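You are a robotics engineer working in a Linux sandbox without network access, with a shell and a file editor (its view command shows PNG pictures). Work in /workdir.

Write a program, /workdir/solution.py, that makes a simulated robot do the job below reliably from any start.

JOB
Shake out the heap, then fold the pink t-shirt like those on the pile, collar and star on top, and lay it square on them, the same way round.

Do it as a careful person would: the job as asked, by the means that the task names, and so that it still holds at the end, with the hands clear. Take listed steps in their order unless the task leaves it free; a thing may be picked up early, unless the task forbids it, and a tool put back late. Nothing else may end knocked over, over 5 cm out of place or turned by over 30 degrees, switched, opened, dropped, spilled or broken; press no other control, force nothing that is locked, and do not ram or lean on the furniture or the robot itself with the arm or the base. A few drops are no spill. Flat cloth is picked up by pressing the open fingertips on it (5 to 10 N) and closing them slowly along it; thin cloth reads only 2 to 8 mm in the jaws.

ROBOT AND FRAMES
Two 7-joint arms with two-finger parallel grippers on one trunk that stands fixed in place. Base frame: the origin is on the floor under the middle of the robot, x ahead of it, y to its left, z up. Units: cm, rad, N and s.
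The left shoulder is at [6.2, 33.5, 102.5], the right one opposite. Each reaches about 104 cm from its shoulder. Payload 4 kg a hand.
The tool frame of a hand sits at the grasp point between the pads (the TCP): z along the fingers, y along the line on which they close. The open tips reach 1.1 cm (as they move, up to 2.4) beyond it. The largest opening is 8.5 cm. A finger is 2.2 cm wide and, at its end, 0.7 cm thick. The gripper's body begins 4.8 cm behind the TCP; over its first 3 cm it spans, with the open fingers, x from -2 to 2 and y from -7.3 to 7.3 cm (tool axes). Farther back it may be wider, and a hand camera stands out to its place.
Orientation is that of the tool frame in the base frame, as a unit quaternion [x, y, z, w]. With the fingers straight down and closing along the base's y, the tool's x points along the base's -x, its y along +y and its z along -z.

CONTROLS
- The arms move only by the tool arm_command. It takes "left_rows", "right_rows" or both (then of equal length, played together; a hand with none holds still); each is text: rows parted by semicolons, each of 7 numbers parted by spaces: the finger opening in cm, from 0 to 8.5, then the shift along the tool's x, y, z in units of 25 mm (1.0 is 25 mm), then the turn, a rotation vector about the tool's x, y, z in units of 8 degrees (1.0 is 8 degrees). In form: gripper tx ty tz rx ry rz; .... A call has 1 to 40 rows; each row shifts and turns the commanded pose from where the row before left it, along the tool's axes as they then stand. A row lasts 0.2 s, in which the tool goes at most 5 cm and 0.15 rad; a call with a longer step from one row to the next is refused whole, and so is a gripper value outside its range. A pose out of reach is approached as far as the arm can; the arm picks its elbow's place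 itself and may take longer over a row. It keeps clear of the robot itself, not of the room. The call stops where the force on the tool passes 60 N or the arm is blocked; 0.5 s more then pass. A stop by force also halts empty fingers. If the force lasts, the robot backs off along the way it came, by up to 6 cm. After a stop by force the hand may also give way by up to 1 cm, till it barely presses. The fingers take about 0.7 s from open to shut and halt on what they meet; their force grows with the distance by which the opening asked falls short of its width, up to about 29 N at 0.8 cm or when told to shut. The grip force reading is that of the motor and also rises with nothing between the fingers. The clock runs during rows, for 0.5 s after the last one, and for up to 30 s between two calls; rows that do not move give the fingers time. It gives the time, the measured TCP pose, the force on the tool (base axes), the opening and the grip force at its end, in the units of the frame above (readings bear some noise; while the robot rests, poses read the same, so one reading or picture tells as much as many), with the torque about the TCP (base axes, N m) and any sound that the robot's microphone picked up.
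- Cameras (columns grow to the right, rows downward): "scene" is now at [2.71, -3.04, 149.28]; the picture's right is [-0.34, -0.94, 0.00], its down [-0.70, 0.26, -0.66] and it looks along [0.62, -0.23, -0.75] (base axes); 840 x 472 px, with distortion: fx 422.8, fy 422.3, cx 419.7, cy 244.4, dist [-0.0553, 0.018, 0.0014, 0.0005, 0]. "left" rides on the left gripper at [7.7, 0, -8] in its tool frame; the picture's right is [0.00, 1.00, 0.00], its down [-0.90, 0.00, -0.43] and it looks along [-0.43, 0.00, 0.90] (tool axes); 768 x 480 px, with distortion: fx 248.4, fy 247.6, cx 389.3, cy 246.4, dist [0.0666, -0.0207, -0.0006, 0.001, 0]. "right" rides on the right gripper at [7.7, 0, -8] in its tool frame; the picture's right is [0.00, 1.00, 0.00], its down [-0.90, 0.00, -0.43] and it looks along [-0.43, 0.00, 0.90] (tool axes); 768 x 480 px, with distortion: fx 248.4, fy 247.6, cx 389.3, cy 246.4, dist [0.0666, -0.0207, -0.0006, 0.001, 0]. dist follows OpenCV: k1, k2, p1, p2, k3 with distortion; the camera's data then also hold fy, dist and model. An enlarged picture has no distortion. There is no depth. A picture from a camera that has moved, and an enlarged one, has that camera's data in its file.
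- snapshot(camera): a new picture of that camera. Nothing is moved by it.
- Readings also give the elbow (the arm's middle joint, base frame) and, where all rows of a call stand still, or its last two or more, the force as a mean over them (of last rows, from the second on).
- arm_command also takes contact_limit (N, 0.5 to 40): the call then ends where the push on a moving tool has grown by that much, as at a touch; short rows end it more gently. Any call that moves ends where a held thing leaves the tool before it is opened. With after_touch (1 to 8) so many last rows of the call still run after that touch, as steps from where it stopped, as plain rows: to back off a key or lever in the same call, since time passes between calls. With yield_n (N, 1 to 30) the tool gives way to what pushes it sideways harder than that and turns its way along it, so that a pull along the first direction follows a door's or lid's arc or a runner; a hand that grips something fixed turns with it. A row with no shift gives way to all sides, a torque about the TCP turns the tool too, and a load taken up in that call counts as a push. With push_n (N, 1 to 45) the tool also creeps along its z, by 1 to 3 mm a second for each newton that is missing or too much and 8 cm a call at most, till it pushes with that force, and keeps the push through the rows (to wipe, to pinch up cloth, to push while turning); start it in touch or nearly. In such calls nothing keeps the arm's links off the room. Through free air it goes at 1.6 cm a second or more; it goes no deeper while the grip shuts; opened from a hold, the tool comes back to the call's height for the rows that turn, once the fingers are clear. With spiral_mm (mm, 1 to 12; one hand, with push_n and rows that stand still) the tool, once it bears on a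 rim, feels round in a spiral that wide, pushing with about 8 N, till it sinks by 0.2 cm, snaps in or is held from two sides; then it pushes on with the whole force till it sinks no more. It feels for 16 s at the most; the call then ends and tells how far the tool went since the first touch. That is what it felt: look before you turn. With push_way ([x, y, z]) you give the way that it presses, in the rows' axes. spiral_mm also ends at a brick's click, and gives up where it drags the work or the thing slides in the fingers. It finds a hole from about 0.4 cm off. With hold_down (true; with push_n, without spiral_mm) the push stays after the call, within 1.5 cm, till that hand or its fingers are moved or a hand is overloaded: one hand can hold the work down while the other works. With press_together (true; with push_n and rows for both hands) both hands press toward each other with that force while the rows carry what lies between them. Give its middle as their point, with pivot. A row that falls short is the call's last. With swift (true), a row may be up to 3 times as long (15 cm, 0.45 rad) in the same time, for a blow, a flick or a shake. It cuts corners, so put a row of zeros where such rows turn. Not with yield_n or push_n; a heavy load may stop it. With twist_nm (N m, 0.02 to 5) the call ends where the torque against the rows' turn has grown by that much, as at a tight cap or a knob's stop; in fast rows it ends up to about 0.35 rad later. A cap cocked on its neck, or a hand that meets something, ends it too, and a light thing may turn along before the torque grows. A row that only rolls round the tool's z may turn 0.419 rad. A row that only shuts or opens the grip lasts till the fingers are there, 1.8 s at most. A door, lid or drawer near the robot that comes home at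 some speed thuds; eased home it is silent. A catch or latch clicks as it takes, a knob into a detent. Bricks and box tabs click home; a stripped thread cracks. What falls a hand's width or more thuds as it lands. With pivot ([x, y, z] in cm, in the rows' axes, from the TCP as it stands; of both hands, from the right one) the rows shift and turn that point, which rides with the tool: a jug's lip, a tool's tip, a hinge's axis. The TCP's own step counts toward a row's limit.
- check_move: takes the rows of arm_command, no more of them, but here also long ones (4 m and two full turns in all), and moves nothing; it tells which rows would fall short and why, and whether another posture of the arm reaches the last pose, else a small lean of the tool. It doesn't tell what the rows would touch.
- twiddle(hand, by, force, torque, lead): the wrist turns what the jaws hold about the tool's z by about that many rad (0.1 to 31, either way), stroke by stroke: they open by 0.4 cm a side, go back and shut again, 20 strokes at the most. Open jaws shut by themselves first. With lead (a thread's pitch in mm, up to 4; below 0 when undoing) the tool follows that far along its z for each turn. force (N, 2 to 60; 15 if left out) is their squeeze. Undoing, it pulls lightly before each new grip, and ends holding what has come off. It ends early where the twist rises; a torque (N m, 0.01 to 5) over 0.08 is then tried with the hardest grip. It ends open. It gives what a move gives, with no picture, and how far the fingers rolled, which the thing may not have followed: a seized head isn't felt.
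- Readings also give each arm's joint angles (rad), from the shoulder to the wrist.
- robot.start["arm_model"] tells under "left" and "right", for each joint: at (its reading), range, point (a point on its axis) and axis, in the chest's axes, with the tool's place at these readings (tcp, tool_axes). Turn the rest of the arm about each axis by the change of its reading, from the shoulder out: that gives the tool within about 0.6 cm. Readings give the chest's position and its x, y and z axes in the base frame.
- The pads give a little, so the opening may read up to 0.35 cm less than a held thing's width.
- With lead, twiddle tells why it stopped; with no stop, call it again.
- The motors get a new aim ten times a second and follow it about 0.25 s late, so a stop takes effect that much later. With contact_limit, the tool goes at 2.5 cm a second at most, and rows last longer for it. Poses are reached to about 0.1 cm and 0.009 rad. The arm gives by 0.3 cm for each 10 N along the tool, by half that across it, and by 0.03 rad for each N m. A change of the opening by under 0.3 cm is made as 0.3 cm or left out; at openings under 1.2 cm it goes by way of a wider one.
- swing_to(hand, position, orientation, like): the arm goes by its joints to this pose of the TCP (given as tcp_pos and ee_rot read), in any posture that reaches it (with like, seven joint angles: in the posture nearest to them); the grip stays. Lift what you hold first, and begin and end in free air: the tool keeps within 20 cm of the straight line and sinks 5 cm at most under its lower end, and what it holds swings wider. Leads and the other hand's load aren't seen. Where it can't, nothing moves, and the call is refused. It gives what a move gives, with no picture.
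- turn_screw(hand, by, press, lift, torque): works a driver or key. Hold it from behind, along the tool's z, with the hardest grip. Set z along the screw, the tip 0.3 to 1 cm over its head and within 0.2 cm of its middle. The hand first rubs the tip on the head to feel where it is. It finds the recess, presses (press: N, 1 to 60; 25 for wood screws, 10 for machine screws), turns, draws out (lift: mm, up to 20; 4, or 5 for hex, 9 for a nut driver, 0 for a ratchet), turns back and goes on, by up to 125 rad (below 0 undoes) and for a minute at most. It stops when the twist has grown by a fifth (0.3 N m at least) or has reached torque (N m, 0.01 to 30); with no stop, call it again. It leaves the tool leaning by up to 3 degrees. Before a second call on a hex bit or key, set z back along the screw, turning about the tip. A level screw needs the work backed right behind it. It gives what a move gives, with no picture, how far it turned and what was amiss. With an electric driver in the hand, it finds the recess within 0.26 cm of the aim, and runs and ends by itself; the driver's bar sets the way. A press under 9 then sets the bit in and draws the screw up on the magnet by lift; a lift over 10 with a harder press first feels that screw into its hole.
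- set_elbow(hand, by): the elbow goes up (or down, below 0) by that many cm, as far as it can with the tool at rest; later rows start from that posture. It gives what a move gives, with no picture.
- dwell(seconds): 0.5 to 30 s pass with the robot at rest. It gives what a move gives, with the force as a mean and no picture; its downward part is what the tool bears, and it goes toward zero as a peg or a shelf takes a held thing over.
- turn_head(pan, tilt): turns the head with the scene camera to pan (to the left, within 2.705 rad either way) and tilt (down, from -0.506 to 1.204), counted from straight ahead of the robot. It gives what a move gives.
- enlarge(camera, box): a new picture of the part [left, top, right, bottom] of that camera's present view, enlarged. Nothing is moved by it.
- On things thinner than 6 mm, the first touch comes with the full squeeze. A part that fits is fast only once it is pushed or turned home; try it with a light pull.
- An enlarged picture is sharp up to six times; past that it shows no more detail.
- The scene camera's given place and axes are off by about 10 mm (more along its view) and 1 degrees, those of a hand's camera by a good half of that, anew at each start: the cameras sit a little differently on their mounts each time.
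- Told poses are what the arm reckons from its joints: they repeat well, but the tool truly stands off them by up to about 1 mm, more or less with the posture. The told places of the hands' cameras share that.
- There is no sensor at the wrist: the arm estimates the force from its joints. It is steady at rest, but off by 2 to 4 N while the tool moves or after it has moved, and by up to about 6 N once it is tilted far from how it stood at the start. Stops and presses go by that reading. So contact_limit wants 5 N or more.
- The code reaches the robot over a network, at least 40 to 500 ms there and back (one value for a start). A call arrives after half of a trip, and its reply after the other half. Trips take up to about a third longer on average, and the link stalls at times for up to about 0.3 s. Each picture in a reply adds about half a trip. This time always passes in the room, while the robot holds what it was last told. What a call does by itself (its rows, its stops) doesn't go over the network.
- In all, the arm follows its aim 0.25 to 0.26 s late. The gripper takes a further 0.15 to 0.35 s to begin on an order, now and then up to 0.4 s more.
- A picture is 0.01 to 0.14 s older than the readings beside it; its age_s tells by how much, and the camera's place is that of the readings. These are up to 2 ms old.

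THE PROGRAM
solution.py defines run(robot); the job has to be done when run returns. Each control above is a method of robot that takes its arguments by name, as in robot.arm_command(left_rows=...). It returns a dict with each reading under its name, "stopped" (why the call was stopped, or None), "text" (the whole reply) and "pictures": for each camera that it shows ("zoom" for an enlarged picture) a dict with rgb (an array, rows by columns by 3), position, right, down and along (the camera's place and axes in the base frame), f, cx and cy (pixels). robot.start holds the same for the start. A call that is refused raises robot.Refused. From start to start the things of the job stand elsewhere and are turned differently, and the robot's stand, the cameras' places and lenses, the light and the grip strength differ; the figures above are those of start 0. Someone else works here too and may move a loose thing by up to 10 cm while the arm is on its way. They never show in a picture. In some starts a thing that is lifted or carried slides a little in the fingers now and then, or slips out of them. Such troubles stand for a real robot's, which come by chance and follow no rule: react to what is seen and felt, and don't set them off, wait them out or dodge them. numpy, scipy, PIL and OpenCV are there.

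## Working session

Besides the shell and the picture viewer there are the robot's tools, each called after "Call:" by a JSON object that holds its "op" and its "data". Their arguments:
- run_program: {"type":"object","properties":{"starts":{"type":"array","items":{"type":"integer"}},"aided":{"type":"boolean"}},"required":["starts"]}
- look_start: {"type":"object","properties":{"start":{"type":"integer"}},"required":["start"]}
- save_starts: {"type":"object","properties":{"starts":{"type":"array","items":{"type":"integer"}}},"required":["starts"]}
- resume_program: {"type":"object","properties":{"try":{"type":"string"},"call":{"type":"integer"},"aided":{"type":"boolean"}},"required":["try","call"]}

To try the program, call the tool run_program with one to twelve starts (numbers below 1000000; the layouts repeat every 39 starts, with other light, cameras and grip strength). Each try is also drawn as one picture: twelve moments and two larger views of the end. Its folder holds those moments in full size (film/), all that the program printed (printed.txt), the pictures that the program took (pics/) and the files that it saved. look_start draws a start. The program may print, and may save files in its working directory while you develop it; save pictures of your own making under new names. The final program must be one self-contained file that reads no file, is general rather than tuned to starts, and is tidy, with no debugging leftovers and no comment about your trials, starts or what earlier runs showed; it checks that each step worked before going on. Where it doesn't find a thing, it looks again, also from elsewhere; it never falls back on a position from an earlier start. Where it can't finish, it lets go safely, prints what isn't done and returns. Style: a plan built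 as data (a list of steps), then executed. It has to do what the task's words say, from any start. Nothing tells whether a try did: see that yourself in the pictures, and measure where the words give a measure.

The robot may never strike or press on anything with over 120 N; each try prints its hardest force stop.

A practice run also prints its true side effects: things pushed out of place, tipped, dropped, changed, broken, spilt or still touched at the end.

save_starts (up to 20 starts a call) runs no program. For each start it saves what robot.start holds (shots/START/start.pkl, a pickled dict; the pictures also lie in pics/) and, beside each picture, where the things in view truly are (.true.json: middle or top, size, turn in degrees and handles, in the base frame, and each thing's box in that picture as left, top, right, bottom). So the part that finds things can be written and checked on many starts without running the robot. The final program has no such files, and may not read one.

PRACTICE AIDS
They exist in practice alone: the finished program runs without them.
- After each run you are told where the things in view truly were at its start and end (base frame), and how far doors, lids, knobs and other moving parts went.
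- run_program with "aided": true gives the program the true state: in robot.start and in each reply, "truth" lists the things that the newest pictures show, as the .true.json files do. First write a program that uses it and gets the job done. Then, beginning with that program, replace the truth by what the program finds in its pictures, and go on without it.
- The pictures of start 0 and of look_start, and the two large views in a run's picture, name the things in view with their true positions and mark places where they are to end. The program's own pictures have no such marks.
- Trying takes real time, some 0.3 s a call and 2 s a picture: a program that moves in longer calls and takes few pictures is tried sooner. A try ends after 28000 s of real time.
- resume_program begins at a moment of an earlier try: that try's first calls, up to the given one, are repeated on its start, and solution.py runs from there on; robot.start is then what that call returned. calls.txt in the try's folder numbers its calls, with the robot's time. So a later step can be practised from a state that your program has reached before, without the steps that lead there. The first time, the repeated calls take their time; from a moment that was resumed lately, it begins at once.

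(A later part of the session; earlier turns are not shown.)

View /workdir/view/st1.png

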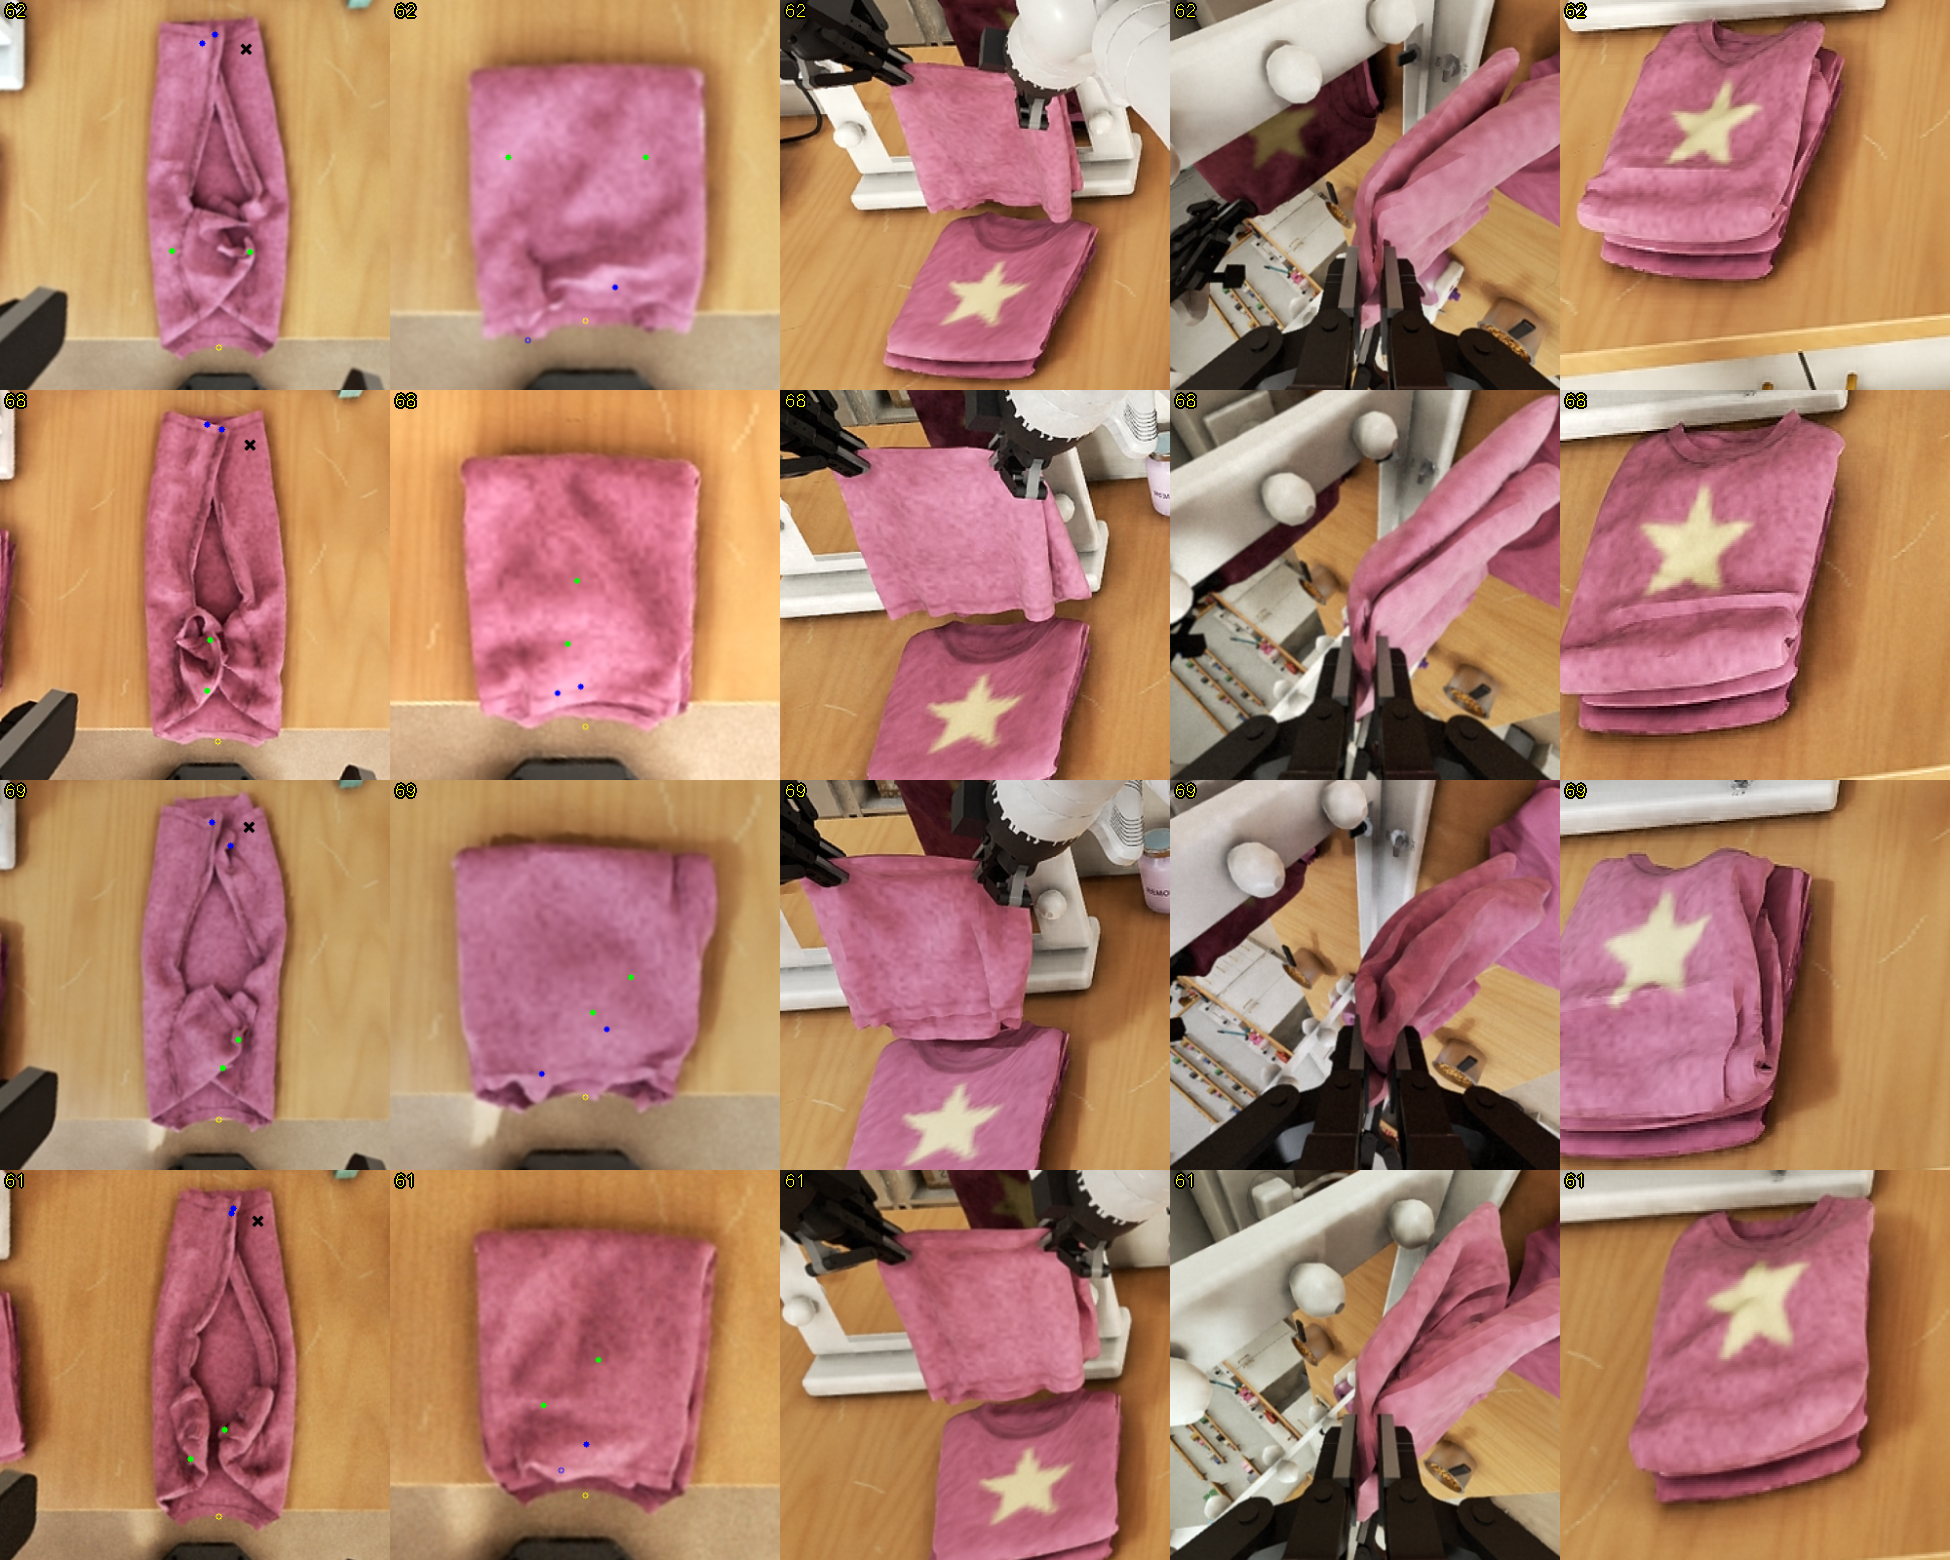

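View /workdir/view/st2.png

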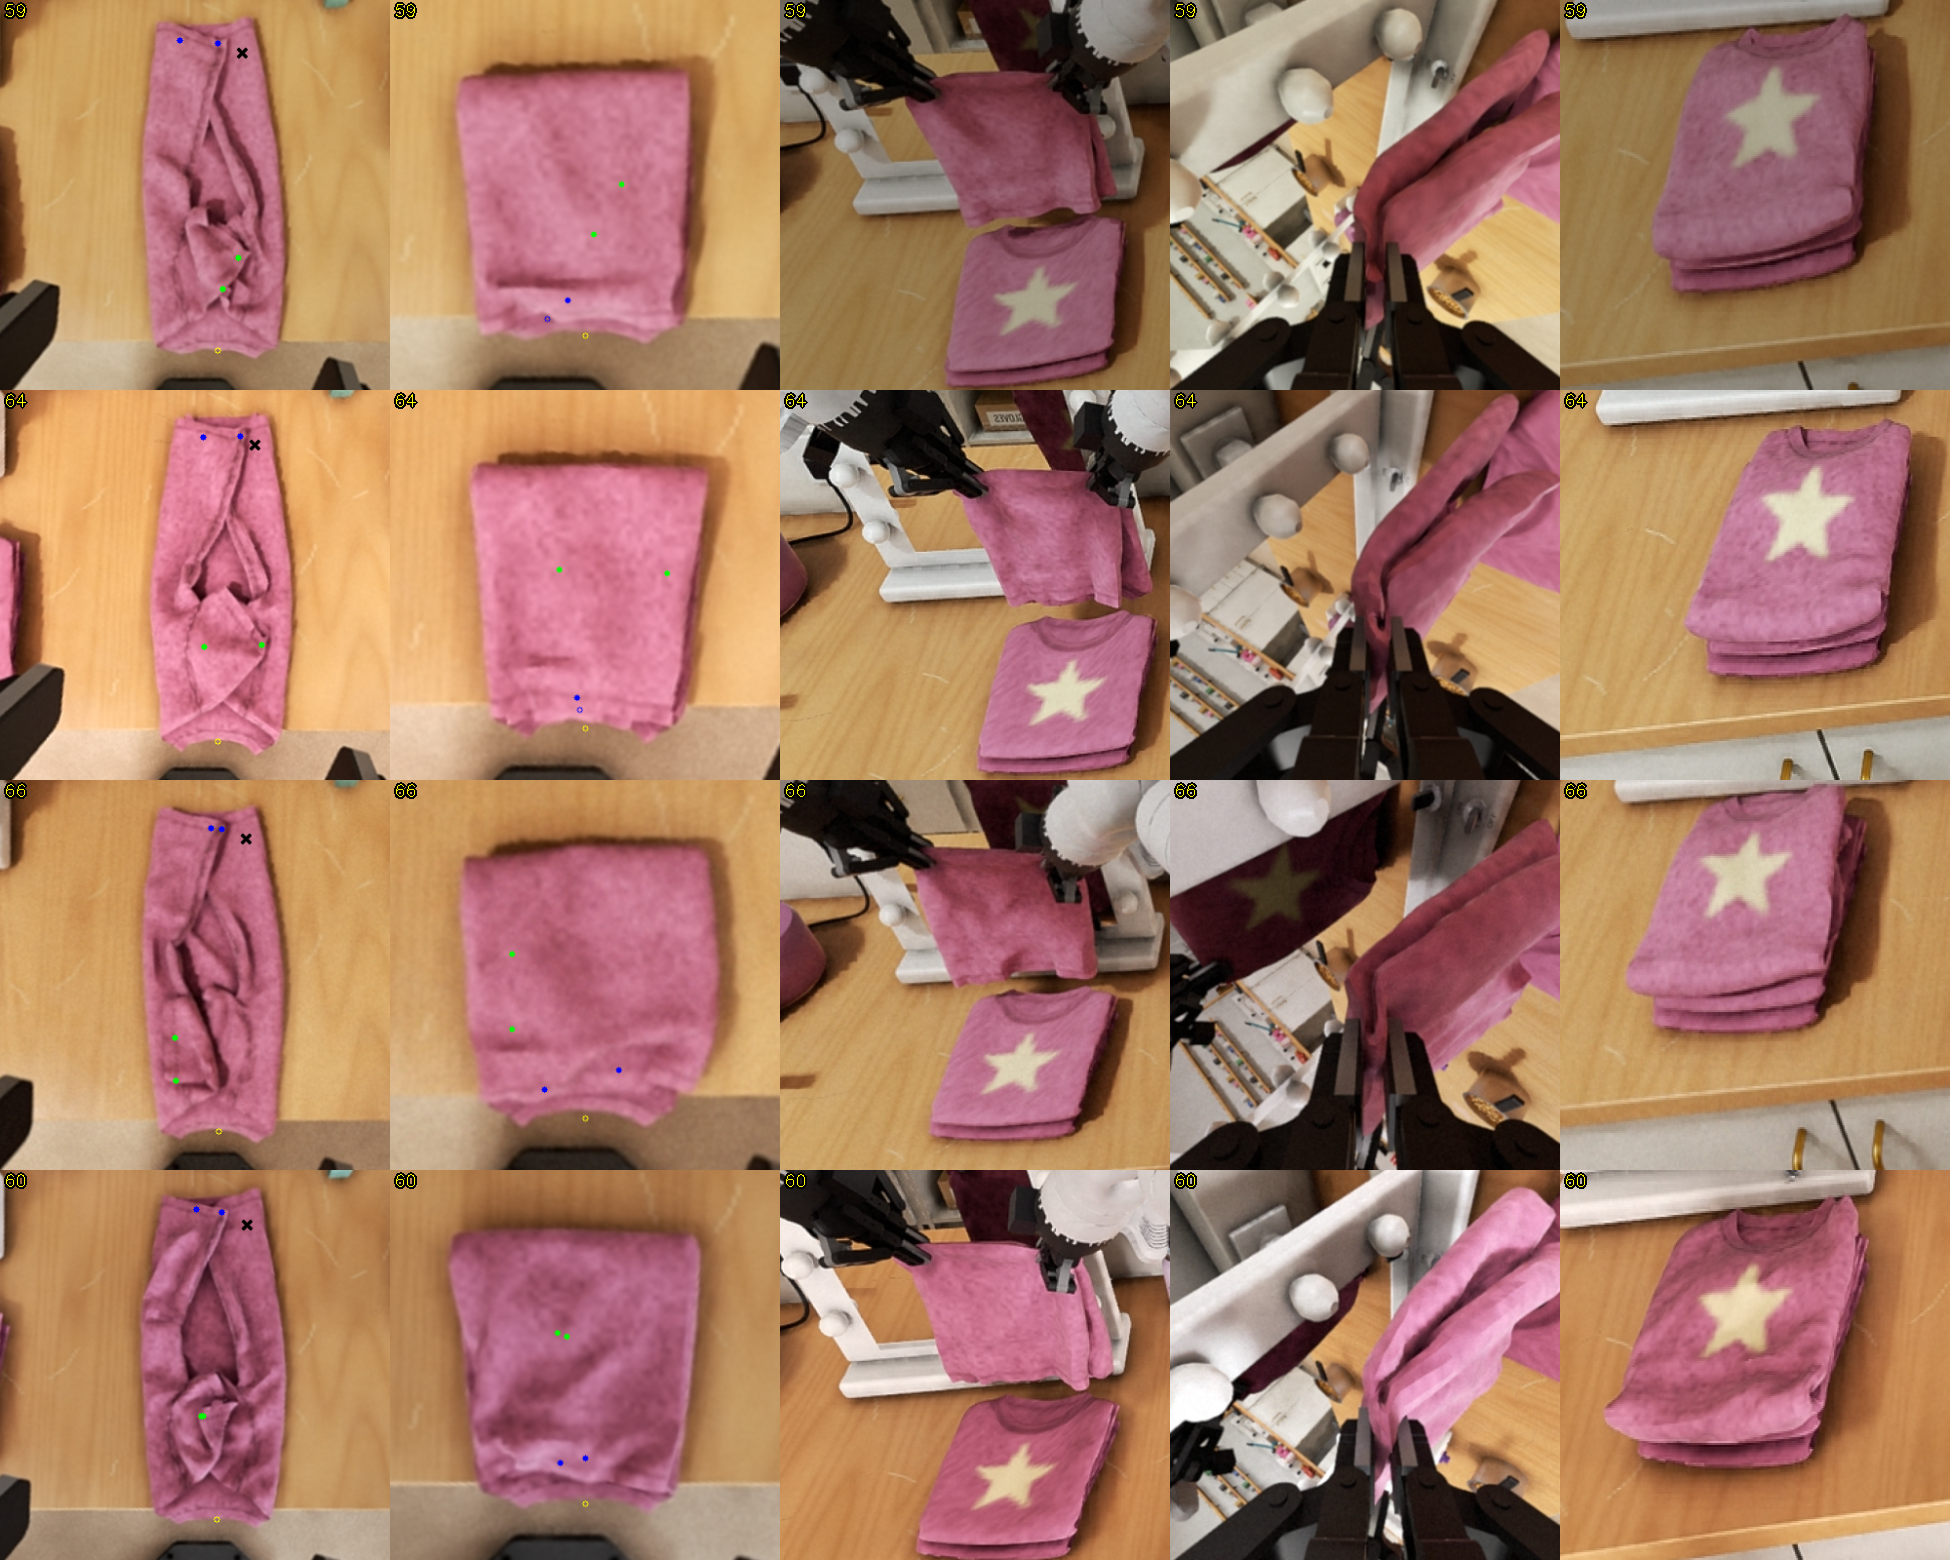

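```bash
cd /workdir; wc -l src/*.py; cat src/c_job.py
```

```text
  270 src/a_base.py
  291 src/b_see.py
    6 src/build.py
  722 src/c_job.py
 1289 total
# ---------------------------------------------------------------- the job

# The jaws start round xy + slide with that gap and meet at xy, with their lowest corner at z.
Pinch = namedtuple("Pinch", "xy rot gap slide z")
HOVER = TABLE + 10
HANG_X = 64.0
HEM_X = BACK - 1.3
EDGE_BITE, FOLD_BITE = 2.3, 3.8
TIME_ALLOWED = 1000.0
TIME_ALLOWED = 300.0  #D
# The way of the hem over the fold: share of the way, height, pitch and tilt of the hands, and how far they spread.
# They come together as the hem swings over and part as it lands, which keeps its corners tucked in.
HEM_PATH = ((0, 1.8, 5, 50, 0.4), (0.03, 3.8, 20, 50, 0.4), (0.12, 7, 50, 50, 0.3), (0.3, 12.5, 80, 52, 0.3), (0.5, 15.5, 100, 55, -0.5),
            (0.7, 13.5, 125, 60, -2), (0.85, 8.5, 138, 60, -2.4), (0.92, 6.2, 141, 58, -0.4), (0.98, 4, 143, 55, 1.3), (1, 2.6, 143, 50, 2.2))
EASY_POSTURE = {"left": [0.3, 0.45, 0.0, 1.2, 0.0, 1.5, 0.5], "right": [0.0, 0.4, 0.0, 1.25, 0.0, 1.5, 0.7]}
CORNER_FOLD, FOLD_GRIP, FOLD_ROUND = 6.0, 6.0, 2.8
HIGHEST_COST = 9.0


def centred_pinch(xy, heading, lean, z=TABLE):
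    """Both fingers press on the cloth and gather it."""
    lowest_edge = 1.1 * np.cos(np.radians(lean)) * np.clip(lean / 10, -1, 1)
    return Pinch(xy + lowest_edge * way(heading), facing(heading, lean), 4.0, np.zeros(2), z)


def edge_pinch(edge, outward, rot, bite, z=TABLE):
    """One finger holds the cloth down while the other comes in from beyond its edge."""
    gap = bite + 1.4
    return Pinch(edge - bite * outward, rot, gap, gap / 2 * outward, z)


def opened(pinch, height=0.0):
    return tips_at(pinch.xy + pinch.slide, pinch.z + height, pinch.rot, pinch.gap)


def arc(count):
    """For a turn of half a circle: the share of the way gone, the share of the height, and the angle."""
    return [((1 - np.cos(angle)) / 2, np.sin(angle), angle) for angle in np.linspace(0, np.pi, count + 1)[1:]]


class Job:
    def __init__(self, robot):
        self.arms = Arms(robot)
        self.errors = {}  # hand -> how its camera sits off its told place
        self.pile = None
        self.seen = None  # the newest picture of the table from above
        self.shirt = None  # the shirt's outline in it
        self.frame = None  # from the collar to the hem of the spread shirt
        self.laid = None  # the angle from collar to hem at which it was last laid down, if known
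        self.let_go_at = []
        self.misses = 0  # pinches in a row that caught nothing
        self.holds = []  # how the shirt was held up so far
        self.stacked = False
        self.chance = np.random.default_rng(0)

    def attempt(self, action):
        """Carries the action out; after a mishap, lets go of the shirt and looks at it anew."""
        for _ in range(4):
            try:
                return action(self)
            except (Trouble, self.arms.robot.Refused) as trouble:
                print("Setback:", trouble)
                log("TROUBLE", trouble); self.peek()  #D
                action = Job.let_go

    # ------------------------------------------------------------ places

    @property
    def pile_edge(self):
        return pile_corners(self.pile)[:, 1].min() - 0.5

    @property
    def middle(self):
        """The y at which the spread shirt has room on both sides."""
        return np.clip((EXTRACTOR[1][1] + self.pile_edge) / 2, EXTRACTOR[1][1] + 24, EXTRACTOR[1][1] + 26.5)

    @property
    def lane(self):
        """The line on which the shirt is spread; it slants where a sleeve would come too close to the pile."""
        angle = np.clip(1.5 * (self.middle + 23.5 - self.pile_edge), 0, 8)
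        return Frame(np.array([HEM_X - angle / 4, self.middle]) - HEM_X * way(angle), angle)

    @property
    def fold(self):
        """How far from the middle line the sides are folded."""
        return self.pile.width / 2 - 0.7

    def parked(self, hand):
        return tips_at((50, -5 + 40 * SIDE[hand]), TABLE + 33, facing(-20 * SIDE[hand], 20), 8.5)

    def rising(self):
        """Legs that take low hands straight up."""
        low = {hand: pose for hand, pose in self.arms.told.items() if pose.pos[2] < HOVER + 3}
        return [Leg({hand: raised(pose, HOVER + 6 - pose.pos[2]) for hand, pose in low.items()}, FAST)] if low else []

    def going(self, goals, first=()):
        """The first legs, then legs that take the hands to the goals."""
        start = dict(self.arms.told)
        for leg in first:
            start.update(leg.poses)
        return [*first, *self.arms.route(start, goals)]

    # ------------------------------------------------------------ looking

    def picture(self, hand="left"):
        return remounted(self.arms.look(hand), self.errors[hand])

    def view(self, pose, first=()):
        self.arms.move(self.going({"left": pose, "right": self.parked("right")}, first) + [Leg({}, FAST)])
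        return self.picture()

    def survey(self, first=()):
        """Plays the first legs, then looks for the shirt from above; if need be, from other places."""
        self.shirt = None
        for spot in ((58, -4), (56, -24), (54, 22)):
            self.seen = self.view(tips_at(spot, TABLE + 38, facing(-15, 25), 8.5), first)
            self.arms.look("scene")  #D
            self.follow_pile()
            if self.outline(0.5):
                log("SURVEY", area(self.shirt.mask), self.shirt.points.min(0), self.shirt.points.max(0))  #D
                return
            first = ()

    def follow_pile(self):
        """Measures the pile anew if the survey shows that it has been moved."""
        found = starred_blob(self.seen, self.pile.top)
        if found and 2 < distance(GRID[found[1]].mean(0), self.pile.star) < 14:
            log("PILE MOVED")  #D
            pile = self.measure_pile()
            if pile and abs(pile.top - self.pile.top) < 1:
                self.pile = pile

    def outline(self, height):
        """Takes the shirt's outline from the newest survey, with its edges that high over the table."""
        self.shirt = find_shirt(self.seen, self.pile, height)
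        return self.shirt

    def look_round(self):
        """Sets the hands' cameras right, and finds the pile and the heap."""
        self.arms.call("turn_head", pan=-0.1, tilt=0.72)
        pictures = {hand: [self.arms.look(hand)] for hand in HANDS}
        for hand in HANDS[::-1]:
            self.arms.swing(hand, tips_at((52, -9 + 29 * SIDE[hand]), TABLE + 31, facing(-45 * SIDE[hand], 0), 8.5), EASY_POSTURE[hand])
        tour = (((56, 18, 0, 15), (56, -14, 0, 15)), ((56, 34, 15, 15), (58, 2, 40, 25)), ((58, -2, -15, 25), (52, -36, 20, 20)))
        for stops in (None, *tour):
            if stops:
                self.arms.move([Leg({hand: tips_at((x, y), TABLE + 31, facing(heading, lean), 8.5)
                                     for hand, (x, y, heading, lean) in zip(HANDS, stops)}, FAST), Leg({}, FAST)])
            for hand in HANDS:
                pictures[hand].append(self.arms.look(hand))
        self.errors = {hand: mount_error(pictures[hand]) for hand in HANDS}
        views = [remounted(picture, self.errors["left"]) for picture in pictures["left"]]
        self.pile = find_pile(views[2], views[3]) or find_pile(views[4], views[2])
        if not self.pile:
            raise Trouble("the pile is not in view")
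        self.survey()

    def measure_pile(self, first=()):
        """Plays the first legs, then measures the pile as it now is; None if no star shows on it."""
        return find_pile(*(self.view(tips_at(self.pile.frame.origin - (3, aside), self.pile.top + 27, facing(0, 15), 8.5), legs)
                           for aside, legs in ((14, first), (0, ()))))

    def peek(self):  #D
        self.arms.call("enlarge", camera="scene", box=[130, 170, 570, 440])  #D

    def tips(self, hand):
        pose = self.arms.told[hand]
        return pose.pos + pose.rot.apply([0, 0, 2.4])

    def hang(self):
        length, star = hanging(self.arms.look("scene"), [self.tips(hand) for hand in self.arms.holding()])
        log("HANG", length, star)  #D
        return length, star

    # ------------------------------------------------------------ pinching and letting go

    def pinch_choices(self, hand, xy, heading):
        """Pinches at xy that the arm can make, each with its cost; the best face along the heading."""
        outward, corners = bearing(xy - shoulder(hand)[:2]), pile_corners(self.pile)
        boxes = (EXTRACTOR, MIRROR, SUNDRIES, (np.r_[corners.min(0), TABLE], np.r_[corners.max(0), self.pile.top]))
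        choices = []
        for turn in range(-135, 136, 15):
            for lean in (10, 0, -10, -20, -30, 20, 30, 35, 40, 45, 50, 55, 60):
                pinch = centred_pinch(xy, outward + turn, lean)
                pose = opened(pinch)
                if in_reach(hand, pose) and in_reach(hand, opened(pinch, HOVER - TABLE)) and not across_chest(hand, pose):
                    body = balls(hand, pose)
                    room = gap_to_boxes(body, boxes)
                    if room > 0.4 and abs(outward + turn) < 115:
                        askew = abs(outward + turn - heading)
                        choices.append(((askew / 55) ** 2 + (max(abs(lean) - 15, 0) / 25) ** 2 + abs(turn) / 200 + 2 * max(1.5 - room, 0), pinch, body))
                    if lean >= 20:
                        break
        return choices

    def pair_pinches(self, points):
        """Shares two places out between the hands, with the arms clear of each other and the cloth not to be twisted."""
        near, far = sorted(points, key=lambda point: point[0])
        crosswise = abs(far[1] - near[1]) > 0.5 * (far[0] - near[0])
        left_is_far = far[1] > near[1] if crosswise else far[1] + near[1] > -16
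        left, right = (far, near) if left_is_far else (near, far)
        heading = wrap(bearing(left - right) - 90)
        lefts, rights = (sorted(self.pinch_choices(hand, xy, heading - 5 * SIDE[hand]), key=lambda choice: choice[0])[:30]
                         for hand, xy in zip(HANDS, (left, right)))
        pairs = [(a[0] + b[0] + max(8 - gap_between(a[2], b[2]), 0) ** 2 / 3, a[1], b[1]) for a in lefts for b in rights]
        cost, *pinches = min(pairs, key=lambda pair: pair[0], default=(np.inf, None, None))
        return cost, dict(zip(HANDS, pinches))

    def pinch(self, pinches, waiting=None):
        """Presses the open fingers on the cloth and closes them; a hand that is not needed waits in the given pose, or aside."""
        log("PINCH", {h: (np.round(p.xy, 1).tolist(), np.round(p.rot.apply([0, 0, 1]), 2).tolist(), round(bearing(p.rot.apply([1, 0, 0])))) for h, p in pinches.items()})  #D
        legs = self.going({hand: opened(pinches[hand], HOVER - TABLE) if hand in pinches else waiting or self.parked(hand) for hand in HANDS})
        legs += [Leg({hand: opened(pinch, height) for hand, pinch in pinches.items()}, FAST) for height in (3.5, 1.3, 0.4, -0.05)]
        widest = max(pinch.gap for pinch in pinches.values())
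        gaps = np.r_[np.linspace(widest, 1.3, round(widest / 0.9)), 0, 0, 0]
        for index, (before, gap) in enumerate(zip(gaps, gaps[1:])):
            slid, rub = max(1 - before / widest, 0.05), 0.12 * (index in (0, 2))
            legs.append(Leg({hand: tips_at(pinch.xy + (1 - slid) * pinch.slide + rub * pinch.rot.apply([1, 0, 0])[:2], pinch.z - 0.05, pinch.rot, gap)
                             for hand, pinch in pinches.items()}, FAST))
        self.arms.move(legs)
        if max(self.arms.reading[hand + "_finger_gap"] for hand in pinches) > 1.0:
            self.arms.call("dwell", seconds=0.5)
        if any(p.z < TABLE for p in pinches.values()): [self.arms.look(hand) for hand in pinches]  #D
        self.misses += 1
        self.check_hold(pinches)
        self.misses = 0

    def check_hold(self, hands):
        if set(hands) - set(self.arms.holding()):
            raise Trouble("a hand has no cloth in it")

    def releasing(self, poses, sweeps=None, gap=3.5):
        """Legs that open the hands where they are, stroke the cloth by the sweeps, and rise."""
        self.let_go_at = [(pose.pos + pose.rot.apply([0, 0, 2.4]))[:2] for pose in poses.values()]
        spread = {hand: raised(pose, gap / 2 * abs(pose.rot.apply([0, 1, 0])[2]) + 0.15)._replace(gap=gap) for hand, pose in poses.items()}
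        legs = [Leg({}, FAST), Leg(spread, FAST), Leg({}, FAST), Leg({}, FAST), Leg({}, FAST)]
        if sweeps:
            spread = {hand: pose._replace(pos=pose.pos + np.r_[sweeps[hand], 0.3]) for hand, pose in spread.items()}
            legs.append(Leg(spread, 1.5))
        low = {hand: pose for hand, pose in spread.items() if pose.pos[2] < HOVER + 15}
        return legs + [Leg({hand: raised(pose, height) for hand, pose in low.items()}, FAST) for height in (2.5, 11)]

    def lay(self, legs, sweeps=None):
        """Plays the legs, lets go at their end and looks at the shirt."""
        ends = {}
        for leg in legs:
            ends.update(leg.poses)
        self.survey(legs + self.releasing(ends, sweeps))

    def let_go(self):
        """Lays down whatever the hands hold, opens them and looks at the shirt."""
        if not self.pile:
            return
        holding = self.arms.holding()
        low = all(self.tips(hand)[2] < TABLE + 8 and self.tips(hand)[0] > FRONT for hand in holding)
        if len(holding) == 1 and not low:
            return self.shake_and_trail(holding[0])
        if holding and not low:
            return self.lay_backwards(max(distance(*(self.tips(hand) for hand in HANDS)), 14), 30)
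        shut = {hand: pose for hand, pose in self.arms.told.items() if pose.gap < 2}
        self.survey(self.releasing(shut) if shut else self.rising())

    # ------------------------------------------------------------ shaking out and spreading

    def shake_and_trail(self, hand):
        """Shakes the shirt from one hand, and trails it out along the table."""
        other, start = OTHER[hand], self.pile_edge - 9

        def at(y, height, lean=35):
            return Leg({hand: carrying(hand, (62, y), TABLE + height, -25 * SIDE[hand], lean)}, FAST)

        aside = tips_at((46, -5 + 46 * SIDE[other]), TABLE + 33, facing(-20 * SIDE[other], 20), 8.5)
        free = {other: raised(self.arms.told[other], max(HOVER + 2 - self.arms.told[other].pos[2], 0))._replace(gap=4.0)}
        lift = max(TABLE + 14 - self.tips(hand)[2], 0)
        legs = [Leg({hand: raised(self.arms.told[hand], lift / 4)}, FAST), Leg({hand: raised(self.arms.told[hand], lift), **free}, FAST)]
        legs.append(Leg({**at(-8, 50).poses, other: aside}, FAST))
        self.arms.move(legs + [at(-8, height) for height in (38, 50, 38, 50)] + [Leg({}, FAST)] * 2)
        self.check_hold([hand])
        self.holds.append("one hand")
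        self.laid = None
        length = np.clip(self.hang()[0], 24, 48)
        end = max(start - length, -40 if hand == "right" else -28)
< truncated lines 289-487 >
...():
                choices.append((2 * self.star_ahead(pinches) - 1.5 * self.repeats("shoulders") - 0.1, self.spread_by_shoulders, [pinches]))
            if max(choice[0] for choice in choices) < -1.2 and self.repeats("corners") < 4 and (pinches := self.corner_pinches()):
                choices.append((-1.2, self.spread_by_corners, [pinches]))
        _, action, arguments = max(choices, key=lambda choice: choice[0])
        log({"spread_by_hem": "HEM", "spread_by_shoulders": "TOP", "spread_by_corners": "PAIR"}.get(action.__name__, "SINGLE"), self.face_down(), [(c[0], c[1].__name__[10:]) for c in choices[1:]])  #D
        action(*arguments)

    def lies_flat(self):
        """Whether the shirt lies open, smooth and face down, with the hem at the back; notes its frame."""
        if not self.outline(0.5) or self.shirt.star or area(self.shirt.mask) < 900:
            return False
        misfit, frame = self.shirt.matches(HEM)[0]
        neck_misfit, neck = self.shirt.fit(NECK, frame)
        hem = frame.place((LENGTH, 0))
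        self.frame = Frame(neck.origin, bearing(hem - neck.origin))
        off = self.lane.measure(hem) - (HEM_X, 0)
        downs, acrosses = self.frame.measure(self.shirt.points).T
        narrowest = min(sum(self.half_widths((22, 30, 37, 41), side) for side in (1, -1)))
        log("FLAT?", misfit, "neck", neck_misfit, "off", off, self.frame.angle - self.lane.angle, "long", distance(hem, neck.origin), "top", downs.min(), "sleeves", acrosses.min(), acrosses.max(), "narrowest", narrowest)  #D
        return (misfit < 1.1 and neck_misfit < 1.2 and distance(hem, neck.origin) > LENGTH - 2.6 and downs.min() > -2
                and narrowest > 2 * HALF_WIDTH - 1.8 and min(acrosses.max(), -acrosses.min()) > HALF_WIDTH + 2.2
                and abs(off[0]) < 3 and -1.8 < off[1] < 3.5 and abs(self.frame.angle - self.lane.angle) < 8)

    # ------------------------------------------------------------ folding

    def side_edge(self, down, side):
        """The place on the shirt's left (1) or right (-1) edge at that distance from the collar."""
        inner, outward = self.frame.place((down, 0)), side * self.frame.across
        return inner + self.shirt.edge(inner, outward) * outward

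    def half_widths(self, downs, side):
        return np.array([side * self.frame.measure(self.side_edge(down, side))[1] for down in downs])

    def far_end(self, across=0.0):
        """How far from the collar the cloth ends."""
        return np.median([15 + self.shirt.edge(self.frame.place((15, across + step)), self.frame.along) for step in (-2, 0, 2)])

    def turned_in(self, corners, sides):
        """Whether the shirt is in its place, with the hem's corners and the sides of just these hands turned in."""
        if not self.outline(1.0) or self.shirt.star:
            return False
        end = self.far_end()
        collar = [10 - self.shirt.edge(self.frame.place((10, across)), -self.frame.along) for across in (-4, 4)]
        right = end > LENGTH - 4 and max(np.abs(collar)) < 3.2
        for hand in HANDS:
            downs = np.linspace(6, end - 3, 12)
            excess = self.half_widths(downs, SIDE[hand]) - self.fold
            log("EDGES", hand, np.round(excess, 1), end, np.round(collar, 1))  #D
            right &= -5 < excess[-1] < 1.0 if hand in corners else excess[-1] > 3.5
            if hand in sides:
                right &= excess.max() < 2.0 and excess[downs < 23].min() > -2.2
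            else:
                right &= excess[downs < 20].max() > 6
        return right

    def side_pinch(self, hand, edge, heading, tilt=2.0, inset=2.2):
        """A pinch of the edge on the hand's own side, leaning no more than reach demands. After a miss, both fingers start on the cloth."""
        outward = SIDE[hand] * way(heading + 90)
        if self.misses:
            edge, tilt = edge - inset * outward, 0
        for lean in range(0, 65, 2):
            pinch = edge_pinch(edge, outward, facing(heading, lean, -SIDE[hand] * tilt), EDGE_BITE, TABLE - 0.15)
            if in_reach(hand, opened(pinch)):
                break
        return pinch

    def held_at(self, hand, pinch, across, height, tilt, short):
        """The pose that holds the pinched cloth at that distance from the middle line and so much nearer to the collar."""
        place = self.frame.place((self.frame.measure(pinch.xy)[0] - short, SIDE[hand] * across))
        fingers = pinch.rot.apply([0, 0, 1]) - SIDE[hand] * np.tan(np.radians(tilt)) * np.r_[self.frame.across, 0]
        return reaching(hand, place, TABLE + height, fingers, pinch.rot.apply([1, 0, 0]))

    def turning_in(self, hand, pinch, fold, height, tilt, short):
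        """Legs that carry a pinched edge over the fold line, and how far from the middle line they end."""
        radius = SIDE[hand] * self.frame.measure(pinch.xy)[1] - fold
        return [Leg({hand: self.held_at(hand, pinch, fold + radius * (1 - 2 * share), height * share + (0.55 * radius + 0.5) * rise,
                                        tilt * share, short * share)}, 4.5) for share, rise, _ in arc(6)], fold - radius

    def fold_corner(self, hand, heading, height):
        """Turns a corner of the hem in."""
        self.outline(0.5)
        self.laid = None
        pinch = self.side_pinch(hand, self.side_edge(self.far_end(12 * SIDE[hand]) - 2.0, SIDE[hand]), heading)
        self.pinch({hand: pinch})
        self.lay(self.turning_in(hand, pinch, CORNER_FOLD, height, 14, 1.5)[0], {hand: -1.5 * SIDE[hand] * self.frame.across})

    def flap_edge(self, hand):
        """How far from the middle line the side that the hand is turning in is folded."""
        pink, _ = colours(from_above(self.picture(hand), TABLE + 1.1))
        flaps = blobs(pink, 20)
        if not flaps:
            raise Trouble("the fold is not in view")
        flap, starts = Outline(flaps[0]), self.frame.place(patch((11, 13, 15, 17), (3 * SIDE[hand],)))
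        log("EDGE", np.array([round(3 + flap.edge(self.frame.place((d, 3 * SIDE[hand])), SIDE[hand] * self.frame.across), 1) for d in range(7, 24, 2)]))  #D
        return 3 + np.median([flap.edge(start, SIDE[hand] * self.frame.across) for start in starts])

    def fold_side(self, hand, height):
        """Folds a side of the shirt over its back by the sleeve, till the fold is seen to lie right."""
        downs, acrosses = self.frame.measure(self.outline(0.5).points).T
        out = np.where(downs < 24, SIDE[hand] * acrosses, 0)
        edge = self.side_edge(downs[out > out.max() - 3].mean(), SIDE[hand])
        edge[1] = min(edge[1], self.pile_edge - 2)
        pinch = self.side_pinch(hand, edge, self.frame.angle)
        self.pinch({hand: pinch})
        legs, across = self.turning_in(hand, pinch, self.fold - 0.3, height + 1.8, 0, 1.0)
        self.arms.move(legs)
        for _ in range(3):
            self.check_hold([hand])
            excess = self.flap_edge(hand) - self.fold
            log("FLAP", hand, across, excess)  #D
            if excess < 0.4:
                break
            across -= 1.7 * min(excess, 2.5)
            self.arms.move([Leg({hand: self.held_at(hand, pinch, across, height + 1.8, 0, 1.0)}, GENTLE)])
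        self.lay([Leg({hand: self.held_at(hand, pinch, across, height, 0, 1.0)}, GENTLE)])

    def fold_hem(self):
        """Lays the hem half of the strip on the collar half."""
        self.outline(1.0)
        frame, grip = self.frame, min(self.far_end(2 * side) for side in (1, -1)) - 2.9
        pinches = {hand: self.side_pinch(hand, self.side_edge(grip, SIDE[hand]), frame.angle - 20 * SIDE[hand], 3.0, 0) for hand in HANDS}
        if self.misses:
            pinches = {hand: Pinch(pinch.xy, pinch.rot, 2 * pinch.gap - 3.6, np.zeros(2), pinch.z) for hand, pinch in pinches.items()}
        short = np.clip(2 * self.pile.length + FOLD_ROUND - self.far_end(), 0.5, 5)
        run = grip - short - 2.9
        acrosses = {hand: frame.measure(pinches[hand].xy)[1] for hand in HANDS}

        def at(share, height, pitch, tilt, spread):
            ahead = np.r_[np.cos(np.radians(pitch)) * frame.along, np.sin(np.radians(pitch))]
            middle = np.mean(list(acrosses.values())) * share
            fingers = {"left": slanted(frame.angle, 28 - 46 * share, -min(tilt, 25 + 120 * share)), "right": slanted(frame.angle, 28 - 28 * share, tilt)}
            return Leg({hand: reaching(hand, frame.place((grip - share * run, acrosses[hand] - middle + SIDE[hand] * spread)), TABLE + height,
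                                       fingers[hand], ahead) for hand in HANDS}, 4.5)

        legs = [at(*stop) for stop in HEM_PATH]
        self.pinch({"right": pinches["right"]}, at(0.1, 12, 10, 15, 7).poses["left"]._replace(gap=4.0))
        self.arms.move([Leg({"right": raised(self.arms.told["right"], 0.8)}, FAST), Leg({"right": legs[0].poses["right"]}, BRISK)])
        self.pinch({"left": pinches["left"]}, legs[0].poses["right"])
        self.check_hold(HANDS)
        legs.insert(0, Leg({"left": raised(self.arms.told["left"], 0.8)}, FAST))
        self.lay(legs, {hand: 1.0 * SIDE[hand] * frame.across for hand in HANDS})

    def bundled(self):
        """Whether the shirt is folded to about the size of those on the pile."""
        if not self.outline(2.5) or self.shirt.star:
            return False
        frame, length, width = self.shirt.box()
        log("BUNDLE", self.frame.measure(frame.origin), frame.angle - self.frame.angle, length - self.pile.length, width - self.pile.width, area(self.shirt.mask) / (length * width), self.far_end())  #D
        return (-3.6 < length - self.pile.length < 0.8 and abs(width - self.pile.width) < 2.2 and abs(frame.angle - self.frame.angle) < 8
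                and 0.91 < area(self.shirt.mask) / (length * width) < 1.04)

    def stack(self):
        """Lifts the shirt by its fold and lays it on the pile collar first, which turns the star up."""
        self.outline(2.5)
        frame = self.frame
        middle = frame.measure(self.shirt.box()[0].origin)[1]
        ends = [self.far_end(middle + side * FOLD_GRIP) for side in (1, -1)]
        drop = np.mean(ends) - FOLD_BITE
        self.pile = pile = self.measure_pile() or self.pile
        by_extractor = frame.place((drop, middle))[1] < EXTRACTOR[1][1] + 21.5
        splay = dict(zip(HANDS, (32, 12) if by_extractor else (22, 33)))

        def grip(hand, axes, pitch):
            inward = np.r_[-SIDE[hand] * axes.across, 0]
            down = np.r_[np.sin(np.radians(pitch)) * axes.along, -np.cos(np.radians(pitch))]
            return aimed(down + np.tan(np.radians(splay[hand])) * inward, -inward)

        def at(axes, along, across, height, pace=4.5):
            """Fingers that pitch forward for reach throw the hanging cloth ahead, so they stay back by as much."""
            throw = np.interp(height - pile.top, (2, 10), (0, 2.5))
            for pitch in range(0, 86, 2):
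                poses = {hand: tips_at(axes.place((along - throw * np.sin(np.radians(share * pitch)), across + SIDE[hand] * FOLD_GRIP)),
                                       height, grip(hand, axes, share * pitch)) for hand, share in zip(HANDS, (0.6, 1))}
                if all(in_reach(hand, pose) for hand, pose in poses.items()):
                    break
            return Leg(poses, pace)

        self.pinch({hand: edge_pinch(frame.place((end, middle + SIDE[hand] * FOLD_GRIP)), frame.along, grip(hand, frame, 0), end - drop, TABLE + 0.2)
                    for hand, end in zip(HANDS, ends)})
        last = (FOLD_BITE - drop) / 2
        first = min(last + drop - 0.5, MIRROR[0][0] - 5 - pile.frame.origin[0])
        high = pile.top + drop + 3
        self.arms.move([at(frame, drop, middle, TABLE + 3), at(frame, drop - 3, middle, TABLE + 12), at(frame, drop - 7, middle, high),
                        at(pile.frame, first - 3, 0, high, BRISK), at(pile.frame, first + 0.5, 0, high - 1), Leg({}, FAST), Leg({}, FAST)])
        self.check_hold(HANDS)
        self.peek(); self.arms.look("right")  #D
        legs = [at(pile.frame, first + (last - first) * share, 0, pile.top + 1.2 + (drop - 1.7) * height, GENTLE)
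                for share, height in ((0, 1), (0.2, 0.82), (0.4, 0.63), (0.6, 0.45), (0.8, 0.27), (0.94, 0.12), (1, 0))]
        after = self.measure_pile(legs + self.releasing(legs[-1].poses, {hand: -3.0 * pile.frame.along for hand in HANDS}, 4.0))
        self.peek()  #D
        self.stacked = after is not None and stacked_neatly(pile, after)
        log("STACKED", self.stacked)  #D
        if not self.stacked:
            raise Trouble("the shirt does not lie neatly on the pile")

    def clear_hands(self):
        self.arms.move(self.going({hand: self.parked(hand) for hand in HANDS}, self.rising()))

    def hands_clear(self):
        return all(distance(self.arms.measured(hand, 0).pos, self.parked(hand).pos) < 3 for hand in HANDS)


# What a step is called, what it does, and the test that shows it done. A step is repeated till its test is passed.
Step = namedtuple("Step", "name action done")
SPREADING = Step("spread it face down", Job.spread, Job.lies_flat)
FOLDING = [
    Step("turn the right corner in", lambda job: job.fold_corner("right", 1, 0.9), lambda job: job.turned_in(["right"], [])),
    Step("turn the left corner in", lambda job: job.fold_corner("left", -9, 1.5), lambda job: job.turned_in(HANDS, [])),
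    Step("fold the right side in", lambda job: job.fold_side("right", 1.4), lambda job: job.turned_in(HANDS, ["right"])),
    Step("fold the left side in", lambda job: job.fold_side("left", 2.2), lambda job: job.turned_in(HANDS, HANDS)),
    Step("fold the hem to the collar", Job.fold_hem, Job.bundled),
    Step("lay it on the pile", Job.stack, lambda job: job.stacked),
]
PLAN = [
    Step("find the pile and the heap", Job.look_round, lambda job: job.seen is not None),
    Step("shake out the heap", Job.shake_out, Job.shaken_out),
    SPREADING,
    *FOLDING,
    Step("take the hands away", Job.clear_hands, Job.hands_clear),
]


def run(robot):
    job = Job(robot)
    index, tries = 0, 0
    if robot.start["time_s"] > 1: scope = dict(globals(), job=job, G=globals()); exec(open("/workdir/dev/resume.py").read(), scope); index = scope["index"]  #D
    while index < len(PLAN):
        step = PLAN[index]
        if step.done(job):
            index, tries = index + 1, 0
        elif step in FOLDING and tries and (tries >= 3 or not PLAN[index - 1].done(job)):
            log("TROUBLE back to spreading from", step.name); job.peek()  #D
            index, tries = PLAN.index(SPREADING), 0
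        elif tries >= (25 if step is SPREADING else 6) or step is SPREADING and job.arms.reading["time_s"] > TIME_ALLOWED:
            job.attempt(Job.clear_hands)
            print("Not done:", "; ".join(step.name for step in PLAN[index:]))
            return
        else:
            log("STEP", step.name, job.arms.reading["time_s"])  #D
            job.attempt(step.action)
            tries += 1
```

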